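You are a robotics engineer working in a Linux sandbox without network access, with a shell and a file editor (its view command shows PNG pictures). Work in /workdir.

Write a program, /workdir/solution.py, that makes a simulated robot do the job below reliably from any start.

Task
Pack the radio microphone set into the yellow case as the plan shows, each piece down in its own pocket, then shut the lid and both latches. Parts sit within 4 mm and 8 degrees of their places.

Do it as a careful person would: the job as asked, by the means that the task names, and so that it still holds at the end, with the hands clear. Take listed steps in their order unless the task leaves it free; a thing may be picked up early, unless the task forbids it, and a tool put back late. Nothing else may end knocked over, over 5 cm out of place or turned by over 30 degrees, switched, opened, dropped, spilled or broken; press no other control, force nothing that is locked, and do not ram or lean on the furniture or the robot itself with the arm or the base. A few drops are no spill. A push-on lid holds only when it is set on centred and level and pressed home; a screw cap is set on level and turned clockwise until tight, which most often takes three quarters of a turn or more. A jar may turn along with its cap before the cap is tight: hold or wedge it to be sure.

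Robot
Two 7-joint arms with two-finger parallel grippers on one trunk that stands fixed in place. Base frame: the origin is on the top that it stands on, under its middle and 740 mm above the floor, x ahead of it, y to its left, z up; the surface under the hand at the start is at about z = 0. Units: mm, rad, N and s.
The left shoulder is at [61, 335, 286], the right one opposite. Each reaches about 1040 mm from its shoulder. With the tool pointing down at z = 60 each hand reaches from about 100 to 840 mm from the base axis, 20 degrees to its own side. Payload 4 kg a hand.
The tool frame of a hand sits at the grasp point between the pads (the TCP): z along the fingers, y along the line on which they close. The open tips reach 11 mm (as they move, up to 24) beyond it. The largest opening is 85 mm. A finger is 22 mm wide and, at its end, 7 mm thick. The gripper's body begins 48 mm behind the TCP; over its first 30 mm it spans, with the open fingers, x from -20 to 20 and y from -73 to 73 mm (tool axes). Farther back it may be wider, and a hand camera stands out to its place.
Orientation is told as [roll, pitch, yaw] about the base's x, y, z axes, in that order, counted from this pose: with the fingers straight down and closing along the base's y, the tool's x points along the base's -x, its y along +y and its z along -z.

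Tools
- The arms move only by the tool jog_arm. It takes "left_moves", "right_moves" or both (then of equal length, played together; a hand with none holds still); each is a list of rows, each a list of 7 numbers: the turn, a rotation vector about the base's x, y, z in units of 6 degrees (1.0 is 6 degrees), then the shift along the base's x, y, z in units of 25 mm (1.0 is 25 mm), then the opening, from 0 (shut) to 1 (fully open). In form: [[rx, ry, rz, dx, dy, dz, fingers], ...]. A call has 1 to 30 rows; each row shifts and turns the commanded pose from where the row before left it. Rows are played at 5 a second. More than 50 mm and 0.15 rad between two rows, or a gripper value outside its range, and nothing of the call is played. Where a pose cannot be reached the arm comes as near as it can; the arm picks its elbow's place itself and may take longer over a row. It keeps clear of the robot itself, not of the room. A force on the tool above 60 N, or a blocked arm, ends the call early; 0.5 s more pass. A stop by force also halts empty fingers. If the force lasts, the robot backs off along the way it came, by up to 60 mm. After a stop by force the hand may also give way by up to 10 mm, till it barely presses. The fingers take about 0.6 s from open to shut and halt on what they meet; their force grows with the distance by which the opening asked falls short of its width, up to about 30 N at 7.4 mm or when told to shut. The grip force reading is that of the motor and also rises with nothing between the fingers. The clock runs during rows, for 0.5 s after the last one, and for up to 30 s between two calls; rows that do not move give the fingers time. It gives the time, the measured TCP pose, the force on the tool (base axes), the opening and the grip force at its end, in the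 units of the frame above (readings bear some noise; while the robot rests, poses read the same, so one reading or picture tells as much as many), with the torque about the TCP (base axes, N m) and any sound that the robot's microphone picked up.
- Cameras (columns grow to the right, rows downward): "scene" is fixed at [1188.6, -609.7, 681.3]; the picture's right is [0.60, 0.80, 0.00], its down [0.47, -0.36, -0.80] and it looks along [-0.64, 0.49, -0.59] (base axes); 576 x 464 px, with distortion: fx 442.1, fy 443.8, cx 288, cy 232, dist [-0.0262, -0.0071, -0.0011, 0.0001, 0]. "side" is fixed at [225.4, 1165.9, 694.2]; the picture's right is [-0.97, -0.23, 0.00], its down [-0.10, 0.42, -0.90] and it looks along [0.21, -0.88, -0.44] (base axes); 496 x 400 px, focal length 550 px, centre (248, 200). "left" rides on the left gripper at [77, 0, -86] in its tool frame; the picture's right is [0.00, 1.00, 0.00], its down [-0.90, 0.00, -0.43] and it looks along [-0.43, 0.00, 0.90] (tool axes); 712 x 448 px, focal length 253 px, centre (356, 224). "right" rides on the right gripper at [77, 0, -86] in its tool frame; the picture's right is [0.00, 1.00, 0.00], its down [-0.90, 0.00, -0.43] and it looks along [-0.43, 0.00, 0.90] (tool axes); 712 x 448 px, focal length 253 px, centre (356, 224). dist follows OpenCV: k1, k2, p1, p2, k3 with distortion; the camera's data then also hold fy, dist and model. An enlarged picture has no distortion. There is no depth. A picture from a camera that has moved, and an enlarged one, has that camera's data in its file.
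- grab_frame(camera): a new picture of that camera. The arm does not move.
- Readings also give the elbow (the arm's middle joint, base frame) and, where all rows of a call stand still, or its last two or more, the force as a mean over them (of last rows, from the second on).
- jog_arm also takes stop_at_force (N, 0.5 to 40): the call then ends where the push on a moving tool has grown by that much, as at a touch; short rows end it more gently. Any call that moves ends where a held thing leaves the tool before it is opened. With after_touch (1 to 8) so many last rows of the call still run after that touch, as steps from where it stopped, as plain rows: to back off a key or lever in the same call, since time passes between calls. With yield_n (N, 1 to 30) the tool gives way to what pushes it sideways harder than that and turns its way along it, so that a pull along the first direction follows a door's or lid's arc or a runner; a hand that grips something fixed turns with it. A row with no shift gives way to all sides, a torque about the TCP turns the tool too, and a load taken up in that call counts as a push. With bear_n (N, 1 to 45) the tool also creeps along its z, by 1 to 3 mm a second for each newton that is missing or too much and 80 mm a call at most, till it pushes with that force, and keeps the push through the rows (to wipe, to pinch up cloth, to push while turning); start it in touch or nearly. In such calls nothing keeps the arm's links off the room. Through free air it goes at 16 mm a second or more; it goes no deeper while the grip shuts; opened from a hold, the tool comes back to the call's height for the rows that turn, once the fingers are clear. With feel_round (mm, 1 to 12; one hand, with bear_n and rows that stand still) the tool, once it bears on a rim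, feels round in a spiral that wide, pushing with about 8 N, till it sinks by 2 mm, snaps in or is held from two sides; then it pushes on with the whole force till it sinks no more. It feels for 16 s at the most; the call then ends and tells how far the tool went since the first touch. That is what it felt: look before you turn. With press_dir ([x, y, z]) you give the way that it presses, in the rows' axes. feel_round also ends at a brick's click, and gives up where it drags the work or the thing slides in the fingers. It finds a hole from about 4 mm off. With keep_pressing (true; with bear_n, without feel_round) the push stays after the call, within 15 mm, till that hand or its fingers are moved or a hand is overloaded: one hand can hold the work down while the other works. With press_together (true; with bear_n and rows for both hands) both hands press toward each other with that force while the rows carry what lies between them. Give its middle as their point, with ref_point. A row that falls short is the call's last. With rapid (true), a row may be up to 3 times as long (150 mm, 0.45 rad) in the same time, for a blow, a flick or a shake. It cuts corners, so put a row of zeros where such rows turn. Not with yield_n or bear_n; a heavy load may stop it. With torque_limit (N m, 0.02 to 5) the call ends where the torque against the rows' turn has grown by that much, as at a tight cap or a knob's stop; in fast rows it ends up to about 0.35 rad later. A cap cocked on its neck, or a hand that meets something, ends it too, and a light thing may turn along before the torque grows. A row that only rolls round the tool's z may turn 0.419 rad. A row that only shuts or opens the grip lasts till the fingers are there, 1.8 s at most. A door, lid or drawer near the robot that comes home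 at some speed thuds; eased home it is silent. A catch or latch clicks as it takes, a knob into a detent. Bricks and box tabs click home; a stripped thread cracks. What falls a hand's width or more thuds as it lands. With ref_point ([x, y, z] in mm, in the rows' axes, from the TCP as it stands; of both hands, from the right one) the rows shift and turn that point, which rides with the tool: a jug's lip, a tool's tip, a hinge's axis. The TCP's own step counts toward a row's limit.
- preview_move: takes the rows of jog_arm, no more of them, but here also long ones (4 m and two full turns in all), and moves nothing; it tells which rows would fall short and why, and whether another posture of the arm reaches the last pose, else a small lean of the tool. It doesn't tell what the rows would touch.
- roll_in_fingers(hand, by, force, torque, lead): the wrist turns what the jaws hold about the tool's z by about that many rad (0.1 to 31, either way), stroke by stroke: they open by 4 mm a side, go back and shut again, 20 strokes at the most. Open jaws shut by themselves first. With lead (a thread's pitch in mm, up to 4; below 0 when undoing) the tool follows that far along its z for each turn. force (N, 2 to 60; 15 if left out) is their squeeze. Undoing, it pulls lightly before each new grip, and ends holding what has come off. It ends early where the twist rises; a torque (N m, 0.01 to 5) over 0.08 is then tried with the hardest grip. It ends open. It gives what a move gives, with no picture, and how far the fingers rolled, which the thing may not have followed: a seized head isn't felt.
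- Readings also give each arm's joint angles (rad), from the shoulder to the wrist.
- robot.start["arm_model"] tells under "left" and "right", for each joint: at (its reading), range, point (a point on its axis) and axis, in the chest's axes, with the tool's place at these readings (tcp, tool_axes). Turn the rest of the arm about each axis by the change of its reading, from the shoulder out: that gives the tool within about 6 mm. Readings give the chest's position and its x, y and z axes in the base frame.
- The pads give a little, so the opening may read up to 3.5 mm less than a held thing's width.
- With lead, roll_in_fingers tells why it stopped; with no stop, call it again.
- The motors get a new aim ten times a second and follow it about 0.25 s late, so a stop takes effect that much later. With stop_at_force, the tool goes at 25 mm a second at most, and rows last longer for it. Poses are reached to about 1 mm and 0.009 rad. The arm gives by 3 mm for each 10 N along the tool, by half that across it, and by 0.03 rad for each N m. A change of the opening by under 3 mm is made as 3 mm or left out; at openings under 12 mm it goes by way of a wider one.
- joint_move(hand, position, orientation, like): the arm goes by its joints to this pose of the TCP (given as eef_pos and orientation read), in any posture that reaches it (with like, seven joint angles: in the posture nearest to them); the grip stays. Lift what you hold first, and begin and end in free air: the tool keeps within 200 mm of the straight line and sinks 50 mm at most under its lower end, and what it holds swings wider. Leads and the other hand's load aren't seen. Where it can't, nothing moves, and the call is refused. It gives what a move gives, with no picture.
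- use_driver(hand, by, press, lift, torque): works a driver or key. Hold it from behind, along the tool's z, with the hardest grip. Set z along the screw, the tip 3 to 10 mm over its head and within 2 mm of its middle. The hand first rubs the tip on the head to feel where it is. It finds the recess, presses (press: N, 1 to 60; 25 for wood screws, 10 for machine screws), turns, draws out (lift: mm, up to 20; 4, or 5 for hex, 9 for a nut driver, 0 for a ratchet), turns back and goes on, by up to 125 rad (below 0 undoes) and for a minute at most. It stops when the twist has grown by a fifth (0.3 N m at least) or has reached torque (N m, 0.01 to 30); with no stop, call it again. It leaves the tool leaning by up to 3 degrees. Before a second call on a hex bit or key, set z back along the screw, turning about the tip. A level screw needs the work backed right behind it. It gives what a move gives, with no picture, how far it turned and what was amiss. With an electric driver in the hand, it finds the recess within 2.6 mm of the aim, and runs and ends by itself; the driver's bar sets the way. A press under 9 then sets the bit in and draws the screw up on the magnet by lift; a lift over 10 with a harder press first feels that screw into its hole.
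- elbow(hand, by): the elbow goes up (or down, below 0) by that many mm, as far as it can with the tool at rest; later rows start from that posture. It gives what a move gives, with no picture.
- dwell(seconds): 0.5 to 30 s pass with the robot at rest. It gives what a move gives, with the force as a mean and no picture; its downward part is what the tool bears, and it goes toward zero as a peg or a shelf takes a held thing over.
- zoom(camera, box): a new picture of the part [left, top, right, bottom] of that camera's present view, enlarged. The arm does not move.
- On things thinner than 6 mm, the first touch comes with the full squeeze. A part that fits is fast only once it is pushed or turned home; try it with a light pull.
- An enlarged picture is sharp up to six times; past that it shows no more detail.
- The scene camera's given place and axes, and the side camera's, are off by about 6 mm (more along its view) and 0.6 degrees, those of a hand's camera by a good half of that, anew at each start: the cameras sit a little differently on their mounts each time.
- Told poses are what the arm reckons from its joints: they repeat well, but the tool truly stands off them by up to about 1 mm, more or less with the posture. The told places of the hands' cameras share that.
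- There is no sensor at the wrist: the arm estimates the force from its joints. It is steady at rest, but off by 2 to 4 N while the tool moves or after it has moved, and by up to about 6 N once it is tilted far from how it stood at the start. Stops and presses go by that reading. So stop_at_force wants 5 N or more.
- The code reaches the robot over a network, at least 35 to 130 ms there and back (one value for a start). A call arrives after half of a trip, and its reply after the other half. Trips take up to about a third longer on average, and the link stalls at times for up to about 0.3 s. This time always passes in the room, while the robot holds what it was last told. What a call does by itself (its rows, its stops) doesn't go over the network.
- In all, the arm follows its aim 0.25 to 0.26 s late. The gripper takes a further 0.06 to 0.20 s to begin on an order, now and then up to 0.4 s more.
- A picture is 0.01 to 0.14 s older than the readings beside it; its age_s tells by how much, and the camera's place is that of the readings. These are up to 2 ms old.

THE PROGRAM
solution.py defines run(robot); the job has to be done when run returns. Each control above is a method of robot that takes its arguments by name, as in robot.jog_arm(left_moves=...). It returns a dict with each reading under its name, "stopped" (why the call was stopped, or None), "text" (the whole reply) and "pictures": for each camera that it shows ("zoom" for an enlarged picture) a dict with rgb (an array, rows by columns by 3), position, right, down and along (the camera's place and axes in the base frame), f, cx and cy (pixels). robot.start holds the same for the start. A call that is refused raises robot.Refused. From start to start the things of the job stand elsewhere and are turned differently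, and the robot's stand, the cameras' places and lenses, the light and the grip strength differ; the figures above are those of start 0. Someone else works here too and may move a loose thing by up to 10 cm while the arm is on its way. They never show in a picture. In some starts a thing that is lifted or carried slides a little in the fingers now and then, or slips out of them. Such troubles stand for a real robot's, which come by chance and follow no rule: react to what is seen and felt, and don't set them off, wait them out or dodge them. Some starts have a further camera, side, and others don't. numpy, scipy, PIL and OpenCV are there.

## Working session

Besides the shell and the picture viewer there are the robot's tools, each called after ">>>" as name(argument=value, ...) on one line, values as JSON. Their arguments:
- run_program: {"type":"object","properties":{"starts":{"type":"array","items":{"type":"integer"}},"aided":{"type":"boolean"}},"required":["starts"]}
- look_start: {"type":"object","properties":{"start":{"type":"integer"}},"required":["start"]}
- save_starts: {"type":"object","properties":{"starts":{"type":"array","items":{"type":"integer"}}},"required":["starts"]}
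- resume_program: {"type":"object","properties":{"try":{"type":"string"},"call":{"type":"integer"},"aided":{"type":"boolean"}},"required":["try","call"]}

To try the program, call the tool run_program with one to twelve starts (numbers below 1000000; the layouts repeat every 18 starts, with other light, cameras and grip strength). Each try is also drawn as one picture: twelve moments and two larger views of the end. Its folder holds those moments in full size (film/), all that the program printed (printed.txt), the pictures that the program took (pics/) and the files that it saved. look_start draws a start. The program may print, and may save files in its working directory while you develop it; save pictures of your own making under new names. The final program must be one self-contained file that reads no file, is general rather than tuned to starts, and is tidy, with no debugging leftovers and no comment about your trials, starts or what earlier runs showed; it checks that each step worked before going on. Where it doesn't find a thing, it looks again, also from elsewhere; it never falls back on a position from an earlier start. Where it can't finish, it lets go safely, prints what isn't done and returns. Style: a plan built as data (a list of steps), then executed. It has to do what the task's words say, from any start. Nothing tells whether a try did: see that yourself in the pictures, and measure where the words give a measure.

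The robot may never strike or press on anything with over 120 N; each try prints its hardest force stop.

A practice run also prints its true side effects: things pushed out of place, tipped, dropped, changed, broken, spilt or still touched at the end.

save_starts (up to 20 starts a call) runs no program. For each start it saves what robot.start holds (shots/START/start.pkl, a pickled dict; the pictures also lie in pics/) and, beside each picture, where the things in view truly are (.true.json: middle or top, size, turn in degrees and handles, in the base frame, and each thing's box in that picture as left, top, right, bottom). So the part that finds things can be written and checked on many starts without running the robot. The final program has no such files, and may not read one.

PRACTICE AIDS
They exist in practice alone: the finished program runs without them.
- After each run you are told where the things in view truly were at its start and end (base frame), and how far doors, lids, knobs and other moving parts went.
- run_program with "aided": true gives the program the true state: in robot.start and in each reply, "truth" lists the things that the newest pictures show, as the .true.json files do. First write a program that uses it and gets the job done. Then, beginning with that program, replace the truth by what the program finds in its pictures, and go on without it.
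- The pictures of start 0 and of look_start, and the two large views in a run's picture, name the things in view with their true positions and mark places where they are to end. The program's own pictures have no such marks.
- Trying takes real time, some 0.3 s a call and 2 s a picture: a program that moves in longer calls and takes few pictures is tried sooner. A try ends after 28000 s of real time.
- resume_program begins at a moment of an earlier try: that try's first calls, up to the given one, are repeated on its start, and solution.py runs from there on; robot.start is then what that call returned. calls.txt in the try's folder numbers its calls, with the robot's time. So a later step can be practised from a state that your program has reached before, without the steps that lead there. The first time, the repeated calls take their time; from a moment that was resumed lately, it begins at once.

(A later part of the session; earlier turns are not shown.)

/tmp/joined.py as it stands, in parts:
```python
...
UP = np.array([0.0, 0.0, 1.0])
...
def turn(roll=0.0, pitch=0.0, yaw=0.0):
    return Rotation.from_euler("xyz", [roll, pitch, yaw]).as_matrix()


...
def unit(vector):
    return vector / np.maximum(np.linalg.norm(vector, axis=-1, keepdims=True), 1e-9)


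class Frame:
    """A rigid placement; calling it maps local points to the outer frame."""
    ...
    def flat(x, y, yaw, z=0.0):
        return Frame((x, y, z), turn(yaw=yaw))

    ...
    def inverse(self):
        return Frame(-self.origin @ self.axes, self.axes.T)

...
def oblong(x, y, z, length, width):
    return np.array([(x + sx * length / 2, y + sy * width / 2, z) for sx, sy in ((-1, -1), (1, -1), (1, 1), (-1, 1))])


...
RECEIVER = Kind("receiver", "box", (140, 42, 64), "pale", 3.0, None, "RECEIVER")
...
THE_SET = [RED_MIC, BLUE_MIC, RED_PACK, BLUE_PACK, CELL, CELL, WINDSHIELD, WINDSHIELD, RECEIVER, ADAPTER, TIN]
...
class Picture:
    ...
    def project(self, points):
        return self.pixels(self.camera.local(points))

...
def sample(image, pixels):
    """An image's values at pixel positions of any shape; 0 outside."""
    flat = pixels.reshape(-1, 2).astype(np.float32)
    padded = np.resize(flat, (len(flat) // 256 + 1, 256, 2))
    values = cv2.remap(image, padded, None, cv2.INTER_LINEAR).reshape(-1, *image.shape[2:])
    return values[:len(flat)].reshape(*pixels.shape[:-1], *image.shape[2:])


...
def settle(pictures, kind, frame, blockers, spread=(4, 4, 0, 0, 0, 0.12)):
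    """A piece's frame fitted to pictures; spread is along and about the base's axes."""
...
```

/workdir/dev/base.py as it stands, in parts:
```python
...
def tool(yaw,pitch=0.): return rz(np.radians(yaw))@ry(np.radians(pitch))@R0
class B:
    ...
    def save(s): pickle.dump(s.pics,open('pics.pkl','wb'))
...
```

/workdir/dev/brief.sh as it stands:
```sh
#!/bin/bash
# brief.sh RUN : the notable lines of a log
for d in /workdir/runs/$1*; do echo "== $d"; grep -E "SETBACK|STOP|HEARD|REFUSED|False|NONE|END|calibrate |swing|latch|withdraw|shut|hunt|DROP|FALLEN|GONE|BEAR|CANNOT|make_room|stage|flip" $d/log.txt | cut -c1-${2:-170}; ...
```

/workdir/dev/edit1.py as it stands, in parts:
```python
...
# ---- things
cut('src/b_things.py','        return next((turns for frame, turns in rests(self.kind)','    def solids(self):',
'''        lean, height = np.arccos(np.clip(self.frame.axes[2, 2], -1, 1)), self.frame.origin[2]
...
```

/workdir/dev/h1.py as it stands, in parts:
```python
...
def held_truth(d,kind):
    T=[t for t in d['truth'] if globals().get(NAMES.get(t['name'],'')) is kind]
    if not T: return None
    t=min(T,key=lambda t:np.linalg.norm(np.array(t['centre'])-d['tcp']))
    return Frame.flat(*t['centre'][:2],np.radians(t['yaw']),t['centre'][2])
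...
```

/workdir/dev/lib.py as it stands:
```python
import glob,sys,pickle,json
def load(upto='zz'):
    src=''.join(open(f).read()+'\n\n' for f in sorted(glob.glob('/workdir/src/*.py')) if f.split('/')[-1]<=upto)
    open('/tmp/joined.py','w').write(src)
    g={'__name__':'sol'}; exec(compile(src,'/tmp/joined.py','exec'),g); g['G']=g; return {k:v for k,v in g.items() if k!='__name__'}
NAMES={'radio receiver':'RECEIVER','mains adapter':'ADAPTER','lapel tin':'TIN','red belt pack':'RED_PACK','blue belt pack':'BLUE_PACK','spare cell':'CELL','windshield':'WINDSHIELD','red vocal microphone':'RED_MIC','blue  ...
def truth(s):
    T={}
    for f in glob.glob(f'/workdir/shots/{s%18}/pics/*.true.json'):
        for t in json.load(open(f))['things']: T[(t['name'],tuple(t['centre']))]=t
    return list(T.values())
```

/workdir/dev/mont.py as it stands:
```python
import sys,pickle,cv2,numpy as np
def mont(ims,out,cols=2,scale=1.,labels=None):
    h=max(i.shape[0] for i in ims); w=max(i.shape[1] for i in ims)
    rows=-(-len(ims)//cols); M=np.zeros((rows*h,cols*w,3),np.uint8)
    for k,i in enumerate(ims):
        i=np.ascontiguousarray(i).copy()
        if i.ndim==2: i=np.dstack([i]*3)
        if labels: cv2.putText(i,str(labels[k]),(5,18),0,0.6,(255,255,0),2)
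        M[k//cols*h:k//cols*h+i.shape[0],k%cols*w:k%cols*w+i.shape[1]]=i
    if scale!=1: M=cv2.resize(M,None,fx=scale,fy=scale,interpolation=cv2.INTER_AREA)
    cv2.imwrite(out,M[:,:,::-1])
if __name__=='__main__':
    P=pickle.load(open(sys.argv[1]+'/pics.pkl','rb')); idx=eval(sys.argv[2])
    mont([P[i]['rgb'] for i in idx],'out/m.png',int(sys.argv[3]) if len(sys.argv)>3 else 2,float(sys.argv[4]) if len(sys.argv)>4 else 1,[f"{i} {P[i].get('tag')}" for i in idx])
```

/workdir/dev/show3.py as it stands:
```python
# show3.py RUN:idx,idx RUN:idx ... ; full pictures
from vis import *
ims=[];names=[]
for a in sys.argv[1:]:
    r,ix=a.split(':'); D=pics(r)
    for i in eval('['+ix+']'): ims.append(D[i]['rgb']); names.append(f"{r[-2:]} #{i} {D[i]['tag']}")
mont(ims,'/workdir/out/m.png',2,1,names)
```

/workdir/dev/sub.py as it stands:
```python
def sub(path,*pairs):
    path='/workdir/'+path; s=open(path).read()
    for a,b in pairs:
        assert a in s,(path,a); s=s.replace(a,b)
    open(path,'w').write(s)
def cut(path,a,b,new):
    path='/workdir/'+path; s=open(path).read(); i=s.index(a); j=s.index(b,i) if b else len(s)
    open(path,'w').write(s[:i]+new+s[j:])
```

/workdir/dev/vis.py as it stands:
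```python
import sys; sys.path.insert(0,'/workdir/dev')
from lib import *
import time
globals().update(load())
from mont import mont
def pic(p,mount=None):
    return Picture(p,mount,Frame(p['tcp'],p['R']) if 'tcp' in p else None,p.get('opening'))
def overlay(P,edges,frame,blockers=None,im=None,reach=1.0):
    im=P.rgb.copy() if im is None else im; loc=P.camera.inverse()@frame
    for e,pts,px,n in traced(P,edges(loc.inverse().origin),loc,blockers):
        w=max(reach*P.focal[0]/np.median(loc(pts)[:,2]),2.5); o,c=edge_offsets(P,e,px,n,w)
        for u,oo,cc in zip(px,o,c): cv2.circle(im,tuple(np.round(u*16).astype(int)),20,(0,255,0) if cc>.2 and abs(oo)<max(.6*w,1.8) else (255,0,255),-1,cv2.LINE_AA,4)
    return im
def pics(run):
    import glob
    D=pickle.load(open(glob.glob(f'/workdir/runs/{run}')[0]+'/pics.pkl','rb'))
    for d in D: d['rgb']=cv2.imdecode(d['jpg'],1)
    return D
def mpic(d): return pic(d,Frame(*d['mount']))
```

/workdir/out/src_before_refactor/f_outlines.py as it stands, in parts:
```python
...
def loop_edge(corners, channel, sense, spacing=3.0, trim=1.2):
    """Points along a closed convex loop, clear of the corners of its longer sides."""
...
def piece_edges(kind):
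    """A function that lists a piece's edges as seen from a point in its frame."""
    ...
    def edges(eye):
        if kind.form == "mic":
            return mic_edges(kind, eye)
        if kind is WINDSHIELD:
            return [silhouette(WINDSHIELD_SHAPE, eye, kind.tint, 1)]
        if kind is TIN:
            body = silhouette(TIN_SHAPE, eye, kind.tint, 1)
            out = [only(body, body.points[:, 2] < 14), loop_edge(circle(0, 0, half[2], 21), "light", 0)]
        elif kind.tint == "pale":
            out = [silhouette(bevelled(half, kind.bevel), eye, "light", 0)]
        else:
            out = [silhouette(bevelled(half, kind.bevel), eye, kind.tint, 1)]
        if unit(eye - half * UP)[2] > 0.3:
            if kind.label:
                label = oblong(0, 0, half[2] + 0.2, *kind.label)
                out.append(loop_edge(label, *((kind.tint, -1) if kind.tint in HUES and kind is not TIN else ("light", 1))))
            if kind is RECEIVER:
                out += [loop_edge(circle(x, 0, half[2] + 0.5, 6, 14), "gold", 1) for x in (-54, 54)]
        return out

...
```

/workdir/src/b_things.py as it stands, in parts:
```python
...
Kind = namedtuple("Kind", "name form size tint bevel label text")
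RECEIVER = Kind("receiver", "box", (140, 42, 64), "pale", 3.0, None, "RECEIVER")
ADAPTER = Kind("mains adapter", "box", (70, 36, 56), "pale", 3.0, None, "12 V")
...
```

```bash
cd /workdir && bash dev/brief.sh 021_start51 190 | grep -v "no place" | head -90
```

```text
== /workdir/runs/021_start51
[5 12s] swing_out  
[10 24s] swing_out  
[16 31s] hunt_case  
[47 90s] calibrate support 0.84 3660 
[136 226s] DROP red microphone [-50. -31.]
[136 226s] insert SETBACK injected
[137 226s] watch_load SETBACK the red microphone has slipped out of the fingers
[161 270s] match_fallen   FALLEN #[36, 37, 38] red microphone near [441. -99.  75.] 0.86 shown 0.90 [ 450. -109.   55.] up [ 0.   -0.97 -0.25] err [ 0.9 -1.2  1. ] -0.7 tilt 10 cpu 41.4
[161 270s] inspect   FALLEN -> red microphone turns 3 pocket rear microphone pocket lean 0 err [ 0.9 -1.2  1. ] -0.7 tilt 10 cpu 41.7
[186 336s] DROP blue microphone [ 69. -93.]
[186 336s] insert SETBACK injected
[187 336s] watch_load SETBACK the blue microphone has slipped out of the fingers
[211 383s] match_fallen   FALLEN #[42, 43, 44] blue microphone near [437.  -1.  75.] 0.77 shown 0.96 [434.  17.  73.] up [0.12 0.98 0.18] err [ 0.2  0.5 -1.5] -0.8 tilt 19 cpu 41.6
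[211 383s] inspect   FALLEN -> blue microphone turns 3 pocket None lean 7 err [ 0.2  0.5 -1.5] -0.8 tilt 19 cpu 42.0
[235 446s] set_down stage at [252. 216.  19.] up [0. 0. 1.] 
[235 446s] restage stage True blue microphone cpu 4.8
[259 500s] match_fallen   FALLEN #[48, 49, 50] blue microphone near [242. 229.  30.] 0.88 shown 1.00 [256. 220.  18.] up [0.04 0.03 1.  ] err [ 0.3 -1.1 -1.2] -0.0 tilt 2 cpu 46.9
[259 500s] inspect   FALLEN -> blue microphone turns 0 pocket None lean 2 err [ 0.3 -1.1  0. ] -0.0 tilt 2 cpu 47.3
[305 608s]   STOP jog_arm stopped in row 1 (left hand): the held thing left the tool; the commanded pose is now the measured one
[319 629s] DROP windshield [121. -13.]
[319 629s] insert SETBACK injected
[320 629s] watch_load SETBACK the windshield has slipped out of the fingers
[345 676s] match_fallen   FALLEN #[58, 59, 60] windshield near [339.  10.  75.] 0.77 shown 0.85 [342.  11.  61.] up [ 0.07 -0.76  0.65] err [ 0.3  0.4 -0.4] -157.8 tilt 51 cpu 9.7
[345 676s] inspect   FALLEN -> windshield turns 3 pocket None lean 50 err [ 0.3  0.4 -0.4] -157.8 tilt 51 cpu 10.1
[356 705s]   STOP jog_arm stopped in row 1 (left hand): the held thing left the tool; the commanded pose is now the measured one
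[356 705s] take SETBACK the left hand was stopped (stopped in row 1 (left hand): the held thing left the tool; the commanded pose is now the measured one)
[362 710s] watch_load SETBACK the windshield has slipped out of the fingers
[386 748s] match_fallen   FALLEN #[65, 66, 67] windshield near [289.  55.  30.] 0.75 shown 0.71 [288.  52.  18.] up [ 1.    0.03 -0.04] err [ 0.5 -1.2 -0.6] 117.8 tilt 93 cpu 7.5
[386 748s] inspect   FALLEN -> windshield turns 1 pocket None lean 92 err [ 0.5 -1.2 -0.6] 117.8 tilt 93 cpu 7.9
[386 748s] choose NONE 
[386 748s] restage stage False windshield 
[399 787s] take SETBACK the fingers touched something at the blue microphone
[406 802s] choose NONE 
[406 802s] restage stage False windshield 
[406 802s] make_room  
[438 852s] choose NONE 
[438 852s] restage stage False windshield 
[462 907s] set_down stage at [252. 216.  30.] up [0. 0. 1.] 
[462 907s] restage stage True windshield cpu 22.3
[462 907s] make_room  cpu 22.3
[484 946s] match_fallen   FALLEN #[76, 77, 78] windshield near [252. 216.  30.] 0.86 shown 1.00 [251. 216.  30.] up [0.   0.01 1.  ] err [ 0.3 -0.4 -0.1] 178.7 tilt 0 cpu 9.5
[484 946s] inspect   FALLEN -> windshield turns 0 pocket None lean 0 err [ 0.3 -0.4  0. ] 178.7 tilt 0 cpu 9.9
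[484 946s] choose NONE 
[484 946s] restage stage False windshield 
[484 946s] make_room  
[543 1048s] DROP mains adapter [63. 80.]
[543 1048s] insert SETBACK injected
[544 1048s] watch_load SETBACK the mains adapter has slipped out of the fingers
[570 1104s] match_fallen   FALLEN #[86, 87, 88] mains adapter near [ 293. -109.   75.] 0.85 shown 0.86 [ 300. -107.   76.] up [ 0.   -0.01 -1.  ] err [1.5 1.2 0.1] -179.9 tilt 0 cpu 16.0
[570 1104s] inspect   FALLEN -> mains adapter turns 3 pocket None lean 1 err [1.5 1.2 0.1] 0.1 tilt 0 cpu 16.4
[595 1169s] set_down stage at [252. 216.  28.] up [0. 0. 1.] 
[595 1169s] restage stage True mains adapter cpu 11.0
[657 1269s] DROP lapel tin [115.  44.]
[657 1269s] insert SETBACK injected
[658 1269s] watch_load SETBACK the lapel tin has slipped out of the fingers
[684 1326s] match_fallen   FALLEN #[100, 101, 102] lapel tin near [302. -33.  75.] 0.75 shown 1.00 [289. -47.  72.] up [-0.01  0.01  1.  ] err [ 0.2 -0.9 -2. ] 179.7 tilt 0 cpu 14.1
[684 1326s] inspect   FALLEN -> lapel tin turns 3 pocket None lean 1 err [ 0.2 -0.9 -2. ] -0.3 tilt 0 cpu 14.7
[707 1391s] set_down stage at [252. 216.  26.] up [0. 0. 1.] 
[707 1391s] restage stage True lapel tin cpu 27.6
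[777 1513s] DROP receiver [-78.  34.]
[777 1513s] insert SETBACK injected
[778 1513s] watch_load SETBACK the receiver has slipped out of the fingers
[800 1555s] match_fallen   FALLEN #[114, 115, 116] receiver near [ 422. -189.   75.] 0.92 shown 0.99 [ 432. -182.   84.] up [ 0.18  0.16 -0.97] err [ 1.6 -0.3 -0.8] -0.6 tilt 14 cpu 22.8
[800 1555s] inspect   FALLEN -> receiver turns 3 pocket None lean 14 err [ 1.6 -0.3 -0.8] -0.6 tilt 14 cpu 23.1
[824 1612s] set_down stage at [ 669. -321.   32.] up [0. 0. 1.] 
[824 1612s] restage stage True receiver cpu 5.1
[888 1711s] DROP spare cell [111.  56.]
[888 1711s] insert SETBACK injected
[889 1711s] watch_load SETBACK the spare cell has slipped out of the fingers
[911 1755s] match_fallen   FALLEN #[128, 129, 130] spare cell near [325. -50.  75.] 0.82 shown 1.00 [324. -49.  77.] up [-0.   -0.01  1.  ] err [ 1.4 -0.1  0.1] 178.4 tilt 0 cpu 16.5
[911 1755s] inspect   FALLEN -> spare cell turns 3 pocket None lean 0 err [ 1.4 -0.1  0.1] -1.6 tilt 0 cpu 16.9
[938 1835s] set_down stage at [252. 216.  29.] up [0. 0. 1.] 
[938 1835s] restage stage True spare cell cpu 12.6
[998 1920s] DROP spare cell [77. 30.]
[998 1920s] insert SETBACK injected
[999 1920s] watch_load SETBACK the spare cell has slipped out of the fingers
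[1021 1960s] match_fallen   FALLEN #[142, 143, 144] spare cell near [357. -59.  75.] 0.77 shown 0.98 [356. -59.  75.] up [-0.01 -0.01  1.  ] err [ 1.  -0.8 -2.2] -0.8 tilt 0 cpu 12.5
[1021 1960s] inspect   FALLEN -> spare cell turns 3 pocket None lean 1 err [ 1.  -0.8 -2.2] -0.8 tilt 0 cpu 12.8
[1046 2021s] set_down stage at [252. 216.  29.] up [0. 0. 1.] 
[1046 2021s] restage stage True spare cell cpu 11.1
[1138 2145s] DROP blue belt pack [-22.  38.]
[1138 2145s] insert SETBACK injected
[1139 2145s] watch_load SETBACK the blue belt pack has slipped out of the fingers
[1161 2186s] match_fallen   FALLEN #[160, 161, 162] blue belt pack near [ 425. -123.   75.] 0.62 shown 1.00 [ 426. -123.   68.] up [ 0.16  0.9  -0.41] err [ 1.8 -0.6 -0. ] 179.7 tilt 66 cpu 
[1161 2186s] inspect   FALLEN -> blue belt pack turns 3 pocket None lean 66 err [ 1.8 -0.6 -0. ] -0.3 tilt 66 cpu 16.5
[1186 2245s] set_down stage at [ 669. -321.   33.] up [0. 0. 1.] 
[1186 2245s] restage stage True blue belt pack cpu 6.8
[1248 2338s] set_down stage at [252. 216.  19.] up [0. 0. 1.] 
[1248 2338s] restage stage True blue microphone cpu 4.3
```

```bash
cd /workdir && sed -n 295,314p runs/021_start51/log.txt | cut -c1-220; grep -n "276\|28[0-9] " runs/021_start41/log.txt | sed -n 1,5p >/dev/null; awk -F'[][ ]' '$2>=268 && $2<=310' runs/021_start41/log.txt | cut -c1-200; cd dev; python show3.py 021_start51:120,121,122,123
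```

```text
[810 1593s] fingers   0 -> 42.1 35.8 
[816 1600s] see_held   #118 receiver 0.47 shown 0.81 moved [ 0.7 -0.8 -0. ] [-0.1 -0.4  0.2] err [ 1.8 -0.3  0.4] 0.1 tilt 1 sq 36.0 
[820 1606s] feel   short 2.8 [0.3 0.4 2.8] F [ 0.6 -2.2  2.2] 
[824 1612s] set_down stage at [ 669. -321.   32.] up [0. 0. 1.] 
[824 1612s] restage stage True receiver cpu 5.1
[827 1615s] visit right [ 635. -322.  243.] [  7. 142.] share 0.65 
[829 1615s] match   #120 receiver 0.74 [ 668. -321.   32.] err [ 1.4 -0.3 -0. ] -0.5 tilt 0 
[829 1615s] read_label   [0.91 0.12] 
[830 1615s] choose receiver right [ 670. -323.  137.] [ -0.  12. 315.] w42 twist 0.0 tcost 0 legs 1 
[834 1626s] track   #121 receiver 0.6 0.73 shown 1.00 err [ 0.9 -0.  -0. ] -0.5 tilt 0 
[838 1631s] feel   short 0.3 [ 0.2 -0.3 -0.1] F [-0.1 -0.5 -0.5] 
[840 1634s] fingers   0 -> 42.1 35.8 
[846 1641s] see_held   #122 receiver 0.56 shown 0.78 moved [0.1 0.3 4.8] [-0.   0.2  0. ] err [ 0.6 -0.3 -5.9] -0.5 tilt 0 sq 35.5 
[846 1641s] see_case   #122 True 0.61/126 case [401.3 -99. ] 134.91 err [ 1.3 -1. ] -0.1 
[852 1646s] see_held   #123 receiver 0.61 shown 0.78 moved [-0.1  0.1  4.9] [0.  0.  0.1] err [ 0.6 -0.1 -5.7] -0.1 tilt 0 sq 35.3 
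[852 1646s] see_case   #123 True 0.63/132 case [402.2 -98.3] 134.52 err [ 2.2 -0.3] -0.5 
[855 1650s] feel   short 5.7 [-0.2  0.   5.7] F [-0.3 -0.4 -1.7] 
[860 1655s] see_case   #124 True 0.64/214 case [401.5 -98.7] 134.55 err [ 1.5 -0.7] -0.4 
[860 1655s] sits   #124 True receiver 0.61 shown 1.00 [ 1.1 -0.9  2.8] seat-err [ -0.9   0.4 -11. ] -0.4 tilt 9 
[865 1669s] choose spare cell left [113.  90. 132.] [  -0.   12. -353.] w20 twist 0.0 tcost 0 legs 4 cpu 1.7
[270 472s] visit right [266. 217. 230.] [ 18. 145.] share 0.66 
[272 472s] match   #46 mains adapter 0.91 [331. 211.  28.] err [ 1.3 -0.5 -0. ] -0.3 tilt 0 
[272 472s] read_label   [ 0.86 -0.27] 
[277 487s] choose mains adapter left [331. 211. 128.] [  0.   0. -90.] w36 twist 0.0 tcost 0 legs 1 
[280 492s] track   #47 mains adapter 0.6 0.86 shown 1.00 err [ 0.7 -0.3 -0. ] -0.3 tilt 0 
[284 497s] feel   short 0.9 [ 0.8 -0.  -0.3] F [ 4.7  0.7 -2.9] 
[286 500s] fingers   0 -> 0.0 30.4 
[290 505s] take SETBACK the fingers missed the mains adapter
[297 513s] recover  
[301 524s] visit left [313. 205. 231.] [   4. -317.] share 0.63 
[303 524s] match   #49 mains adapter 0.90 [335. 143.  28.] err [ 1.8 -0.1 -0. ] 0.3 tilt 0 
[303 524s] read_label   [ 0.87 -0.28] 
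[304 524s] choose mains adapter left [335. 143. 128.] [  -0.    0. -270.] w36 twist 0.0 tcost 0 legs 1 
[307 530s] track   #50 mains adapter 1.3 0.90 shown 1.00 err [ 1.2 -1.2 -0. ] -0.1 tilt 0 
```

View /workdir/out/m.png

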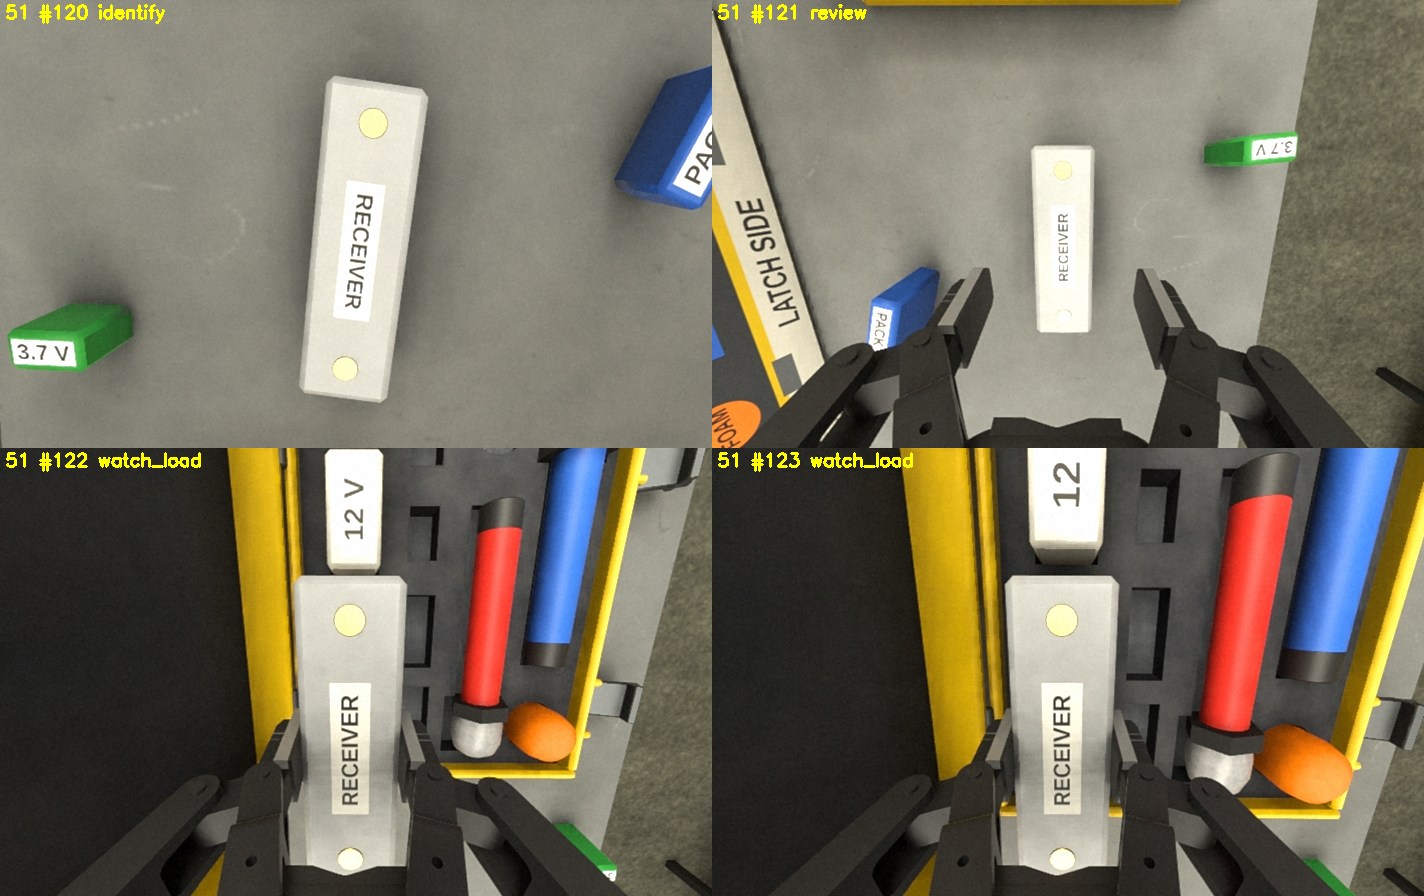

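```bash
cd /workdir/dev && cat h1.py h2.py; cat > r1.py <<'E'
from vis import *
ims=[]
for run,i in (('021_start51',120),('021_start41',None),('018_start18',None),('018_start19',None)):
    D=pics(run)
    for j,d in enumerate(D):
        if d['tag']!='identify' or (i and j!=i): continue
        t=[t for t in d['truth'] if t['name']=='radio receiver']
        if not t: continue
        P=mpic(d); f=Frame.flat(*t[0]['centre'][:2],np.radians(t[0]['yaw']),32)
        if np.linalg.norm(P.project(f.origin)-P.centre)>60: continue
        f=settle([P],RECEIVER,f,None).frame
        x,y=np.meshgrid(np.arange(-80,80,.125),np.arange(28,-28,-.125))
        im=sample(P.rgb,P.project(f(np.dstack([x,y,np.full_like(x,32.)])))).copy()
        g=im.mean(2); 
        row=g[int((28-7.3)*8)]; col=g[:,int((80+27)*8)]
        dr=np.abs(np.gradient(cv2.GaussianBlur(row[None],(0,0),3)[0])); dc=np.abs(np.gradient(cv2.GaussianBlur(col[None],(0,0),3)[0]))
        print(run,j,[(np.argmax(dr[a*8:b*8])/8+a-80) for a,b in((40,60),(100,120))],[(28-np.argmax(dc[a*8:b*8])/8-a) for a,b in((14,24),(32,42))])
        ims.append(im); break
Image.fromarray(np.vstack(ims)).resize((640,224*len(ims))).save('/workdir/out/m.png')
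E
python r1.py
```

```text
from vis import *
def held_truth(d,kind):
    T=[t for t in d['truth'] if globals().get(NAMES.get(t['name'],'')) is kind]
    if not T: return None
    t=min(T,key=lambda t:np.linalg.norm(np.array(t['centre'])-d['tcp']))
    return Frame.flat(*t['centre'][:2],np.radians(t['yaw']),t['centre'][2])
if __name__=='__main__':
    D=pics(sys.argv[1]); kind=globals()[sys.argv[3]]; ims=[]
    for i in eval(sys.argv[2]):
        d=D[i]; P=mpic(d); f=held_truth(d,kind); e=piece_edges(kind)
        r=see_held(P,kind,P.tool.inverse()@f); m=judge(P,e,f,None)
        k=4; big=lambda im:cv2.resize(im[170:330,276:436],None,fx=k,fy=k,interpolation=cv2.INTER_CUBIC)
        im=big(P.rgb); loc=P.camera.inverse()@f
        for ed,pts,px,n in traced(P,e(loc.inverse().origin),loc,None):
            for u in px: cv2.circle(im,tuple(np.round((u-(276,170)+.5)*k-.5).astype(int)),2,(255,0,255),-1)
        ims.append(im); print(i,'truth score',round(m.score,2),'fit',round(r.score,2),((P.tool@r.frame).origin-f.origin).round(1))
    mont(ims,'/workdir/out/m.png',2,1,[str(i) for i in eval(sys.argv[2])])
from h1 import *
import re,glob
# collect held pictures with truth; nominal grasp is recovered from the hover picture before it
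out=[]
for run in sorted(glob.glob('/workdir/runs/'+sys.argv[1])):
    name=run.split('/')[-1]; D=pics(name); log=open(run+'/log.txt').read().splitlines(); mv=[l.split() for l in open(run+'/moves.txt')]
    prev=None
    for l in log:
        m=re.search(r'see_held +#(\d+) (.*?) ([\d.]+) shown.*moved \[(.*?)\] \[(.*?)\]',l)
        if re.search(r'choose',l): prev=None
        if not m: continue
        i=int(m[1]); kind=next(k for k in THE_SET if k.name==m[2]); d=D[i]; f=held_truth(d,kind)
        if f is None: continue
        T=[t for t in d['truth'] if np.allclose(t['centre'],f.origin)][0]
        tool=Frame(d['tcp'],d['R']); loc=tool.local(f.origin)
        e=re.search(r'err \[(.*?)\]',l); err=np.array(e[1].split(),float)
        est=tool.local(f.origin+err); nominal=est-np.array(m[4].split(),float) if prev is None else prev
        prev=nominal; slide=(loc-nominal)@tool.axes.T
        out.append(dict(run=name,i=i,kind=kind.name,nominal=nominal,d={k:v for k,v in d.items() if k not in('jpg','state')},true=(f.origin,f.axes),tilt=T.get('tilt')))
        if np.linalg.norm(slide)>2.6 or (T.get('tilt') or 0)>2 and kind.form!='mic': print(name,i,kind.name,'real slide (base)',slide.round(1),'tilt',T.get('tilt'),'tool tilt',round(np.degrees(np.arccos(-tool.axes[2,2]))),'err',err)
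pickle.dump(out,open('/workdir/out/held.pkl','wb')); print(len(out))
021_start41 79 [np.float64(-30.0), np.float64(30.125)] [np.float64(8.125), np.float64(-8.125)]
```

View /workdir/out/m.png

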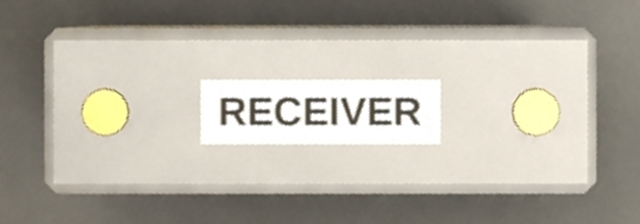

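```bash
cd /workdir/dev && python h2.py "0[12][81]_*" | tail -40 | cut -c1-170; cat > h4.py <<'E'
from h1 import *
H=pickle.load(open('/workdir/out/held.pkl','rb'))
def run(fn,label,show=False,only_kinds=None):
    E={}
    for h in H:
        kind=next(k for k in THE_SET if k.name==h['kind']); d=h['d']
        if only_kinds and kind not in only_kinds: continue
        P=mpic(d); f=Frame(*h['true'])
        if (h['tilt'] or 0)>2 and kind.form!='mic': continue
        if kind.form=='mic': f=f@Frame(axes=turn(pitch=-.039))
        loc=P.tool.inverse()@f; held=Frame(h['nominal'],loc.axes); slide=f.origin-P.tool(h['nominal'])
        if np.linalg.norm(slide)>20: continue
        r=fn(P,kind,held)
        e=(P.tool@r.frame).origin-f.origin; side=P.tool.axes[:,1]; fwd=unit(np.cross(side,UP))*np.sign(np.cross(side,UP)@P.tool.axes[:,0])
        E.setdefault(kind.name.split()[-1],[]).append((e@fwd,e@side,e[2],r.score))
        if show and (abs(e@fwd)>2 or abs(e[2])>3.5 or r.score<.5): print('   ',h['run'],h['i'],kind.name,np.round(E[kind.name.split()[-1]][-1],2))
    for k,v in E.items(): print(label,f"{k[:8]:8} n{len(v)} x {np.mean(v,0)[0]:.1f}±{np.std(v,0)[0]:.1f} y ±{np.std(v,0)[1]:.1f} z {np.mean(v,0)[2]:.1f}±{np.std(v,0)[2]:.1f} score {np.mean(v,0)[3]:.2f} min {np.min(v,0)[3]:.2f}")
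if __name__=='__main__': run(see_held,'now',True,[globals()[k] for k in sys.argv[1:]])
E
python h4.py
```

```text
    018_start18 59 spare cell [-2.41 -0.8  -1.95  0.63]
    018_start18 60 spare cell [-2.41 -0.8  -1.95  0.63]
    018_start21 59 spare cell [-2.43  0.38 -1.44  0.68]
    018_start26 39 red microphone [-2.32  0.06 -2.47  0.72]
    018_start26 53 windshield [-2.41  0.73 -2.98  0.83]
now micropho n24 x -0.6±0.9 y ±0.6 z -1.4±1.2 score 0.77 min 0.67
now windshie n24 x -0.6±0.7 y ±0.5 z -0.9±0.6 score 0.83 min 0.80
now adapter  n16 x 0.3±1.0 y ±0.8 z -0.7±0.3 score 0.84 min 0.59
now receiver n12 x -0.2±1.0 y ±1.0 z -1.0±0.5 score 0.78 min 0.64
now cell     n30 x -0.6±0.9 y ±0.7 z -1.2±0.8 score 0.65 min 0.52
now pack     n27 x 0.1±0.6 y ±0.8 z -1.3±0.4 score 0.87 min 0.72
now tin      n27 x 0.1±0.4 y ±0.6 z -1.6±0.6 score 0.73 min 0.56Traceback (most recent call last):
  File "/workdir/dev/h2.py", line 6, in <module>
    name=run.split('/')[-1]; D=pics(name); log=open(run+'/log.txt').read().splitlines(); mv=[l.split() for l in open(run+'/moves.txt')]
                                                                                                                ~~~~^^^^^^^^^^^^^^^^^^
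FileNotFoundError: [Errno 2] No such file or directory: '/workdir/runs/011_start4/moves.txt'
```

```bash
cd /workdir/dev && sed -i "s#for run in sorted(glob.glob('/workdir/runs/'+sys.argv\[1\])):#for run in sorted(sum((glob.glob('/workdir/runs/'+a+'*') for a in sys.argv[1:]),[])):#; s/; mv=.*//" h2.py && python h2.py 018 021 | tail -32 | cut -c1-170; python h4.py RECEIVER ADAPTER
python - <<'E'
from sub import *
sub('src/b_things.py',('3.0, None, "RECEIVER"','3.0, (60, 16), "RECEIVER"'))
E
python h4.py RECEIVER
```

```text
021_start46 276 receiver real slide (base) [  1.    0.3 -11.7] tilt 1 tool tilt 36 err [-1.  -0.2 13.1]
021_start46 277 receiver real slide (base) [  1.    0.3 -11.7] tilt 1 tool tilt 36 err [-1.  -0.2 13.1]
021_start46 278 receiver real slide (base) [  1.    0.3 -11.7] tilt 1 tool tilt 36 err [-0.9 -0.1 13.1]
021_start46 279 receiver real slide (base) [  1.    0.3 -11.7] tilt 1 tool tilt 36 err [-1.  -0.1 13.2]
021_start46 280 receiver real slide (base) [  1.    0.3 -11.7] tilt 1 tool tilt 36 err [-1.1 -0.2 13. ]
021_start46 281 receiver real slide (base) [  1.    0.3 -11.7] tilt 1 tool tilt 36 err [-0.9 -0.1 13.1]
021_start46 282 receiver real slide (base) [  1.    0.3 -11.7] tilt 1 tool tilt 36 err [-0.7 -0.1 13.1]
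021_start46 283 receiver real slide (base) [  1.    0.3 -11.7] tilt 1 tool tilt 36 err [-0.6 -0.1 13. ]
021_start46 284 receiver real slide (base) [  1.    0.3 -11.7] tilt 1 tool tilt 36 err [-0.9 -0.2 13.1]
021_start46 285 receiver real slide (base) [  1.    0.3 -11.7] tilt 1 tool tilt 36 err [-0.9 -0.1 13.1]
021_start46 286 receiver real slide (base) [  1.    0.3 -11.7] tilt 1 tool tilt 36 err [-0.9 -0.2 13.1]
021_start46 287 receiver real slide (base) [  1.    0.3 -11.7] tilt 1 tool tilt 36 err [-0.7 -0.1 13.1]
021_start46 288 receiver real slide (base) [  1.    0.3 -11.7] tilt 1 tool tilt 36 err [-0.6 -0.  13.1]
021_start46 289 receiver real slide (base) [  1.    0.3 -11.7] tilt 1 tool tilt 36 err [-1.  -0.3 13.1]
021_start46 290 receiver real slide (base) [  1.    0.3 -11.7] tilt 1 tool tilt 36 err [-0.7 -0.1 13. ]
021_start51 34 red microphone real slide (base) [ -11.     2.6 -111.7] tilt 10 tool tilt 0 err [ 11.2  -2.5 111.4]
021_start51 40 blue microphone real slide (base) [ 20.5   3.3 -89.6] tilt 19 tool tilt 12 err [-20.2  -2.5  90.5]
021_start51 52 blue microphone real slide (base) [ 1.2 -2.5  0.1] tilt 15 tool tilt 12 err [-0.2  0.8 -1.4]
021_start51 53 blue microphone real slide (base) [ 2.  -2.3  0.5] tilt 15 tool tilt 11 err [-0.2  0.1 -2.5]
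021_start51 56 windshield real slide (base) [  17.    12.6 -113.8] tilt 51 tool tilt 0 err [-17.  -12.6 113.8]
021_start51 62 windshield real slide (base) [-0.2 -0.4 -0.8] tilt 51 tool tilt 12 err [ 0.8  0.1 -1.1]
021_start51 63 windshield real slide (base) [  36.  -161.7 -115.5] tilt 93 tool tilt 38 err [-36.  161.7 115.5]
021_start51 84 mains adapter real slide (base) [ -0.2   0.8 -96.4] tilt 0 tool tilt 0 err [ 4.2 -6.1 93.2]
021_start51 98 lapel tin real slide (base) [ -0.4   1.2 -97.1] tilt 0 tool tilt 0 err [ 1.  -1.8 95.1]
021_start51 104 lapel tin real slide (base) [ 1.  -1.1  2.3] tilt 1 tool tilt 13 err [-0.9  0.3 -1. ]
021_start51 112 receiver real slide (base) [ -1.9  -3.2 -91.1] tilt 14 tool tilt 0 err [ 0.8 -1.6 91.9]
021_start51 126 spare cell real slide (base) [ 39.3   9.5 -95.9] tilt 0 tool tilt 12 err [-39.3  -9.5  95.9]
021_start51 140 spare cell real slide (base) [ 32.4   6.8 -95.7] tilt 0 tool tilt 12 err [-31.7  -8.6  95.4]
021_start51 146 spare cell real slide (base) [-0.9  2.6  2. ] tilt 1 tool tilt 1 err [ 1.1 -2.  -3.1]
021_start51 158 blue belt pack real slide (base) [  35.3   17.3 -109.3] tilt 66 tool tilt 0 err [-35.5 -16.8 109.8]
021_start51 172 blue microphone real slide (base) [-0.  0. -4.] tilt 2 tool tilt 15 err [ 2.5  0.7 -1.5]
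459
    021_start41 52 mains adapter [ 2.79  0.48 -1.02  0.88]
    021_start41 85 receiver [-2.08  0.47 -1.36  0.75]
    021_start41 89 receiver [-2.44 -0.92 -3.87  0.54]
    021_start41 90 receiver [-2.12 -0.52  0.34  0.5 ]
    021_start46 141 receiver [2.74 0.63 3.53 0.7 ]
    021_start51 118 receiver [ 1.44 -1.08  0.38  0.47]
    021_start51 122 receiver [-0.54  0.04 -5.49  0.55]
    021_start51 123 receiver [-0.55  0.23 -5.65  0.61]
now adapter  n24 x 0.5±1.0 y ±0.9 z -0.8±0.4 score 0.84 min 0.59
now receiver n177 x 0.0±0.5 y ±0.3 z -1.5±0.7 score 0.78 min 0.47
    021_start41 85 receiver [-2.08  0.48 -1.42  0.78]
    021_start41 89 receiver [-2.45 -0.98 -3.9   0.59]
    021_start41 90 receiver [-2.2  -0.49 -3.82  0.59]
    021_start46 141 receiver [2.74 0.63 3.53 0.7 ]
now receiver n177 x -0.0±0.6 y ±0.3 z -1.4±0.6 score 0.78 min 0.53
```

```bash
cd /workdir/dev && python - <<'E'
import pickle
H=pickle.load(open('/workdir/out/held.pkl','rb')); H=[h for h in H if not(h['run']=='021_start46' and h['i']>150)]; pickle.dump(H,open('/workdir/out/held.pkl','wb')); print(len(H))
from sub import *
sub('src/f_outlines.py',('''            if kind is RECEIVER:
''','''            if kind.tint == "pale":
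                out.append(loop_edge(oblong(0, 0, half[2], *(2 * (half[:2] - kind.bevel))), "light", 0))
            if kind is RECEIVER:
'''))
E
python h4.py RECEIVER ADAPTER; cat > h5.py <<'E'
from h1 import *
ims=[];names=[]
for a in sys.argv[2:]:
    r,ix=a.split(':'); D=pics(r); kind=globals()[sys.argv[1]]
    for i in eval('['+ix+']'):
        d=D[i]; P=mpic(d); f=held_truth(d,kind); ims.append(overlay(P,piece_edges(kind),f)[100:448,206:506]); names.append(f'{i}')
mont(ims,'/workdir/out/m.png',4,1.3,names)
E
python h5.py RECEIVER 021_start41:89,90 021_start46:141 021_start51:122
```

```text
319
    021_start41 52 mains adapter [ 2.83  0.48 -1.    0.75]
    021_start41 85 receiver [-2.06  0.49 -1.35  0.67]
    021_start41 89 receiver [-2.46 -1.02 -3.83  0.56]
    021_start41 90 receiver [-2.1  -0.52  0.02  0.52]
    021_start46 141 receiver [2.74 0.63 3.53 0.7 ]
    021_start51 118 receiver [ 2.3  -1.14 -1.98  0.5 ]
now adapter  n24 x 0.5±1.0 y ±0.8 z -0.8±0.5 score 0.73 min 0.64
now receiver n37 x -0.1±1.2 y ±0.7 z -1.1±1.2 score 0.69 min 0.50
```

View /workdir/out/m.png

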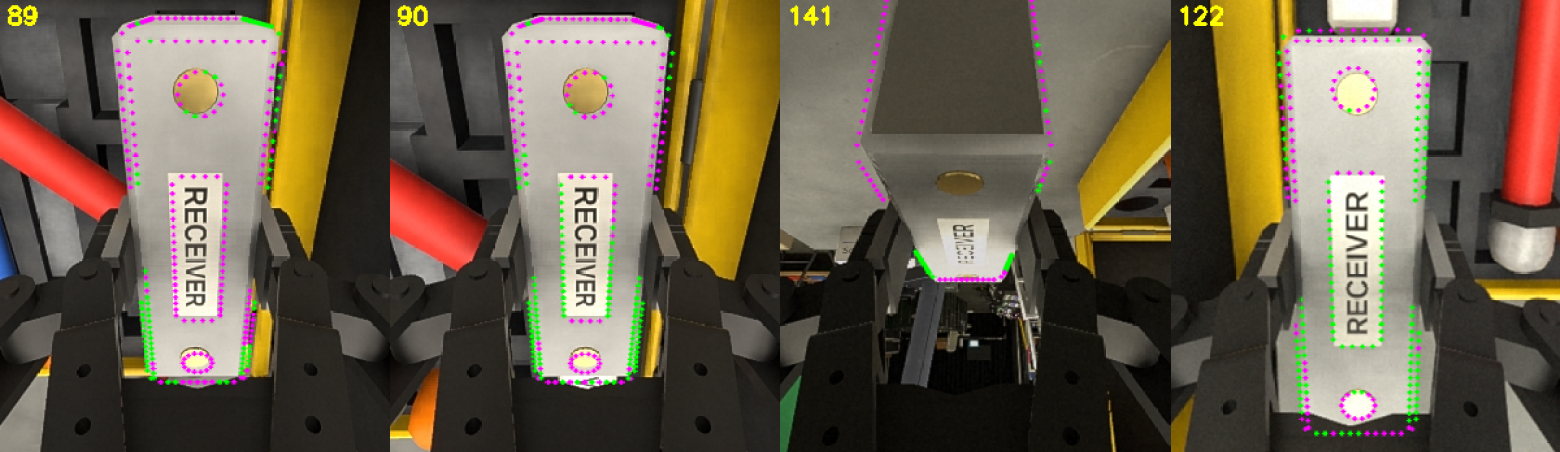

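```bash
cd /workdir/dev && python - <<'E'
from sub import *
sub('src/f_outlines.py',('''            if kind.tint == "pale":
                out.append(loop_edge(oblong(0, 0, half[2], *(2 * (half[:2] - kind.bevel))), "light", 0))
''',''))
E
cd ..; awk -F'[][ ]' '$2>=790 && $2<=903' runs/021_start46/log.txt | cut -c1-200; awk '$1>=803 && $1<=822 || $1>=860 && $1<=890' runs/021_start46/moves.txt | cut -c1-200
```

```text
[790 1531s] visit right [  20. -171.  226.] [ 13. 330.] share 0.48 
[792 1531s] match   #130 lapel tin 0.69 [  84. -135.   26.] err [-0.3  0.5  0. ] 0.9 tilt 0 
[792 1531s] read_label   [ 0.95 -0.23] 
[792 1531s] choose NONE 
[793 1531s] choose receiver right [ 511. -390.  135.] [  0.   0. 132.] w42 twist 0.0 tcost 0 legs 3 
[797 1547s] track   #131 receiver 0.9 0.78 shown 1.00 err [-0.4  1.5 -0. ] 0.3 tilt 0 
[801 1553s] feel   short 0.4 [ 0.3 -0.1  0.3] F [-1.1  1.   1.4] 
[803 1556s] fingers   0 -> 42.0 26.4 
[810 1570s] see_held   #132 receiver 0.74 shown 0.82 moved [0.  0.5 1.9] [ 0.  0. -0.] err [ 0.5 -0.1 -1.7] -0.1 tilt 0 sq 26.7 
[810 1570s] see_case   #132 True 0.65/165 case [396.6 -99. ] 134.98 err [ 0.6 -0. ] -0.0 
[815 1574s] insert SETBACK the right hand fell short
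[816 1574s] see_held   #133 receiver 0.52 shown 0.81 moved [ 5.6  1.  -2.2] [ 0.  14.   0.2] err [-1.4  3.2 -5.1] -0.8 tilt 19 sq 26.5 
[820 1582s] set_down SETBACK the right hand fell short
[821 1582s] see_held   #134 receiver 0.45 shown 0.81 moved [ 4.6  0.3 -1.8] [ 0.  13.7  0. ] err [-0.8 -0.1 -5.4] -0.2 tilt 6 sq 27.2 
[827 1598s] see_held   #135 receiver 0.33 shown 0.82 moved [ 3.9 -0.8  1.7] [0.1 9.9 0.3] err [-0.1  1.6 -9. ] -0.3 tilt 5 sq 26.4 
[831 1604s] feel   short 2.1 [ 0.2 -0.   2.1] F [-1.7 -0.9 -0.6] 
[835 1610s] set_down stage at [292. 217.  32.] up [0. 0. 1.] 
[842 1623s] recover  cpu 2.9
[846 1636s] visit left [317. 182. 231.] [   9. -351.] share 0.67 
[848 1636s] match   #137 receiver 0.78 [291. 217.  32.] err [-0.9 -0.8 -0. ] 179.9 tilt 0 
[848 1636s] read_label   [0.13 0.92] 
[849 1636s] choose receiver left [293. 216. 137.] [  -0.  -12. -225.] w42 twist 0.0 tcost 0 legs 1 
[852 1645s] track   #138 receiver 1.2 0.81 shown 1.00 err [ 0.1 -0.2 -0. ] -0.1 tilt 0 
[856 1651s] feel   short 0.2 [ 0.  -0.1  0.2] F [0.7 0.1 1.8] 
[858 1654s] fingers   0 -> 42.0 26.8 
[865 1667s] see_held   #139 receiver 0.72 shown 0.82 moved [-1.4  0.1  2.1] [-0.  -0.2  0. ] err [ 0.5 -0.5 -1.6] 0.1 tilt 0 sq 26.6 
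[865 1667s] see_case   #139 True 0.84/138 case [396.8 -99.9] 134.94 err [ 0.8 -0.9] -0.1 
[870 1672s] insert SETBACK the left hand fell short
[871 1672s] see_held   #140 receiver 0.53 shown 0.72 moved [12.2 -0.2 -7.3] [-0.1 23.7  0. ] err [-7.7  7.2  3.7] 0.0 tilt 24 sq 26.7 
[877 1691s] set_down SETBACK the left hand fell short
[878 1691s] see_held   #141 receiver 0.31 shown 0.81 moved [0.2 0.2 0.1] [-0.1 -0.1 -0.1] err [ 1.6  1.  11.8] 0.0 tilt 2 sq 27.1 
[883 1694s] see_held   #142 receiver 0.33 shown 0.81 moved [ 0.1  0.3 -0.1] [-0.1 -0.  -0.2] err [ 1.5  1.3 11. ] 0.3 tilt 2 sq 27.0 
[886 1699s] feel   short 13.9 [-0.1 -0.5 13.8] F [ 0.2  1.6 -1.4] 
[889 1702s] see_held   #143 receiver 0.31 shown 0.80 moved [-0.1  0.3 -0.2] [-0.1 -0.  -0.2] err [ 0.9  0.7 11.9] 0.2 tilt 0 sq 26.5 
[889 1702s] set_down SETBACK something is in the way of the receiver
[890 1702s] see_held   #144 receiver 0.31 shown 0.80 moved [-0.3  0.2 -0.1] [-0.1  0.  -0.2] err [ 0.7  0.6 11.9] 0.2 tilt 0 sq 26.5 
[896 1714s] see_held   #145 receiver 0.29 shown 0.80 moved [-0.8 -0.2 -0.8] [ 0.  -0.2  0. ] err [-0.6 -0.3 13. ] -0.1 tilt 0 sq 26.7 
[899 1720s] feel   short 13.5 [ 0.1  0.7 13.4] F [ 1.7 -2.  -3.4] 
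[902 1722s] see_held   #146 receiver 0.29 shown 0.81 moved [-1.   0.1 -1.1] [-0.   0.1 -0.1] err [-0.9 -0.1 13.2] 0.1 tilt 1 sq 26.8 
[902 1722s] set_down SETBACK something is in the way of the receiver
[902 1722s] recover SETBACK the receiver cannot be set down
[903 1722s] see_held   #147 receiver 0.28 shown 0.81 moved [-0.8 -0.  -1. ] [-0.  -0.1 -0. ] err [-0.9 -0.2 13. ] 0.0 tilt 1 sq 26.8 
[903 1722s] put_away SETBACK there is no place for the receiver
804 1557.8 jog_arm right 6 pos [ 511.2 -390.2  135.9] err [ 0.5 -1.   1. ] open 42.0 F [-0.2, -0.4, -5.3] {} None ['take']
807 1565.6 jog_arm right 30 pos [ 517.9 -232.1  178. ] err [ 0.3 -0.7  0.8] open 42.0 F [1.4, 0.3, -4.5] {} None ['insert']
808 1568.6 jog_arm right 12 pos [ 395.3 -206.4  164.9] err [ 0.2 -0.8  1. ] open 42.0 F [-2.4, -0.7, -3.8] {} None ['insert']
812 1570.9 jog_arm right 1 pos [ 396.2 -206.5  166.6] err [ 0.6 -1.   1. ] open 42.0 F [-1.9, -1.3, -4.2] {} None ['insert']
814 1573.4 jog_arm right 4 pos [ 397.4 -205.7  122.2] err [ 2.3 -0.5  8.7] open 42.0 F [1.6, -3.4, 15.7] {} None ['insert']
819 1581.4 jog_arm right 25 pos [191.6  37.8 154.4] err [-0.3 -0.6  0.3] open 42.0 F [-1.2, 0.0, -2.8] {} None ['set_down']
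862 1663.1 jog_arm left 30 pos [427.8  -9.4 178.4] err [-0.3  1.3 -0.7] open 42.0 F [1.4, 0.1, -2.0] {} None ['insert']
863 1666.0 jog_arm left 11 pos [ 394.7 -203.9  166. ] err [-0.2  1.   0.1] open 42.0 F [0.8, 0.2, -2.2] {} None ['insert']
867 1668.2 jog_arm left 1 pos [ 393.8 -203.9  167.2] err [ 0.2  1.3 -0.3] open 42.0 F [0.6, 0.7, -2.6] {} None ['insert']
869 1670.8 jog_arm left 4 pos [ 395.3 -206.6  122.7] err [ 2.3 -1.3  6.9] open 42.0 F [3.9, -3.2, 7.4] {} None ['insert']
874 1679.7 jog_arm left 30 pos [315.2 159.1 180.8] err [-0.7  1.5 -0.5] open 42.0 F [-0.1, 0.5, -3.9] {} None ['set_down']
875 1686.3 jog_arm left 30 pos [326.7 149.7 180.8] err [-0.3  1.1 -0.5] open 42.0 F [1.4, 2.6, -0.9] {} None ['set_down']
876 1689.7 jog_arm left 14 pos [289.1 220.  156.3] err [-0.8  1.7 -0.3] open 42.0 F [0.8, 3.3, -3.5] {} None ['set_down']
881 1692.7 jog_arm left 1 pos [292.  216.2 163.1] err [-1.   0.7 -0.5] open 42.0 F [0.6, 2.4, -3.2] {} None ['set_down']
884 1696.6 jog_arm left 7 pos [292.4 217.3  74. ] err [-0.6  1.2 -0.8] open 42.0 F [0.3, 2.1, -2.1] {} None ['set_down']
886 1698.9 jog_arm left 4 pos [292.1 216.4  70.2] err [-0.4  1.  13.2] open 42.0 F [0.2, 1.6, -1.4] {'stop_at_force': 8.0} stopped in row 3 (left hand): the force on the tool changed by as much as was
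887 1700.7 jog_arm left 6 pos [292.8 216.9 163.1] err [ 0.6 -0.  -0.3] open 42.0 F [-0.3, 2.8, -1.8] {} None ['set_down']
```

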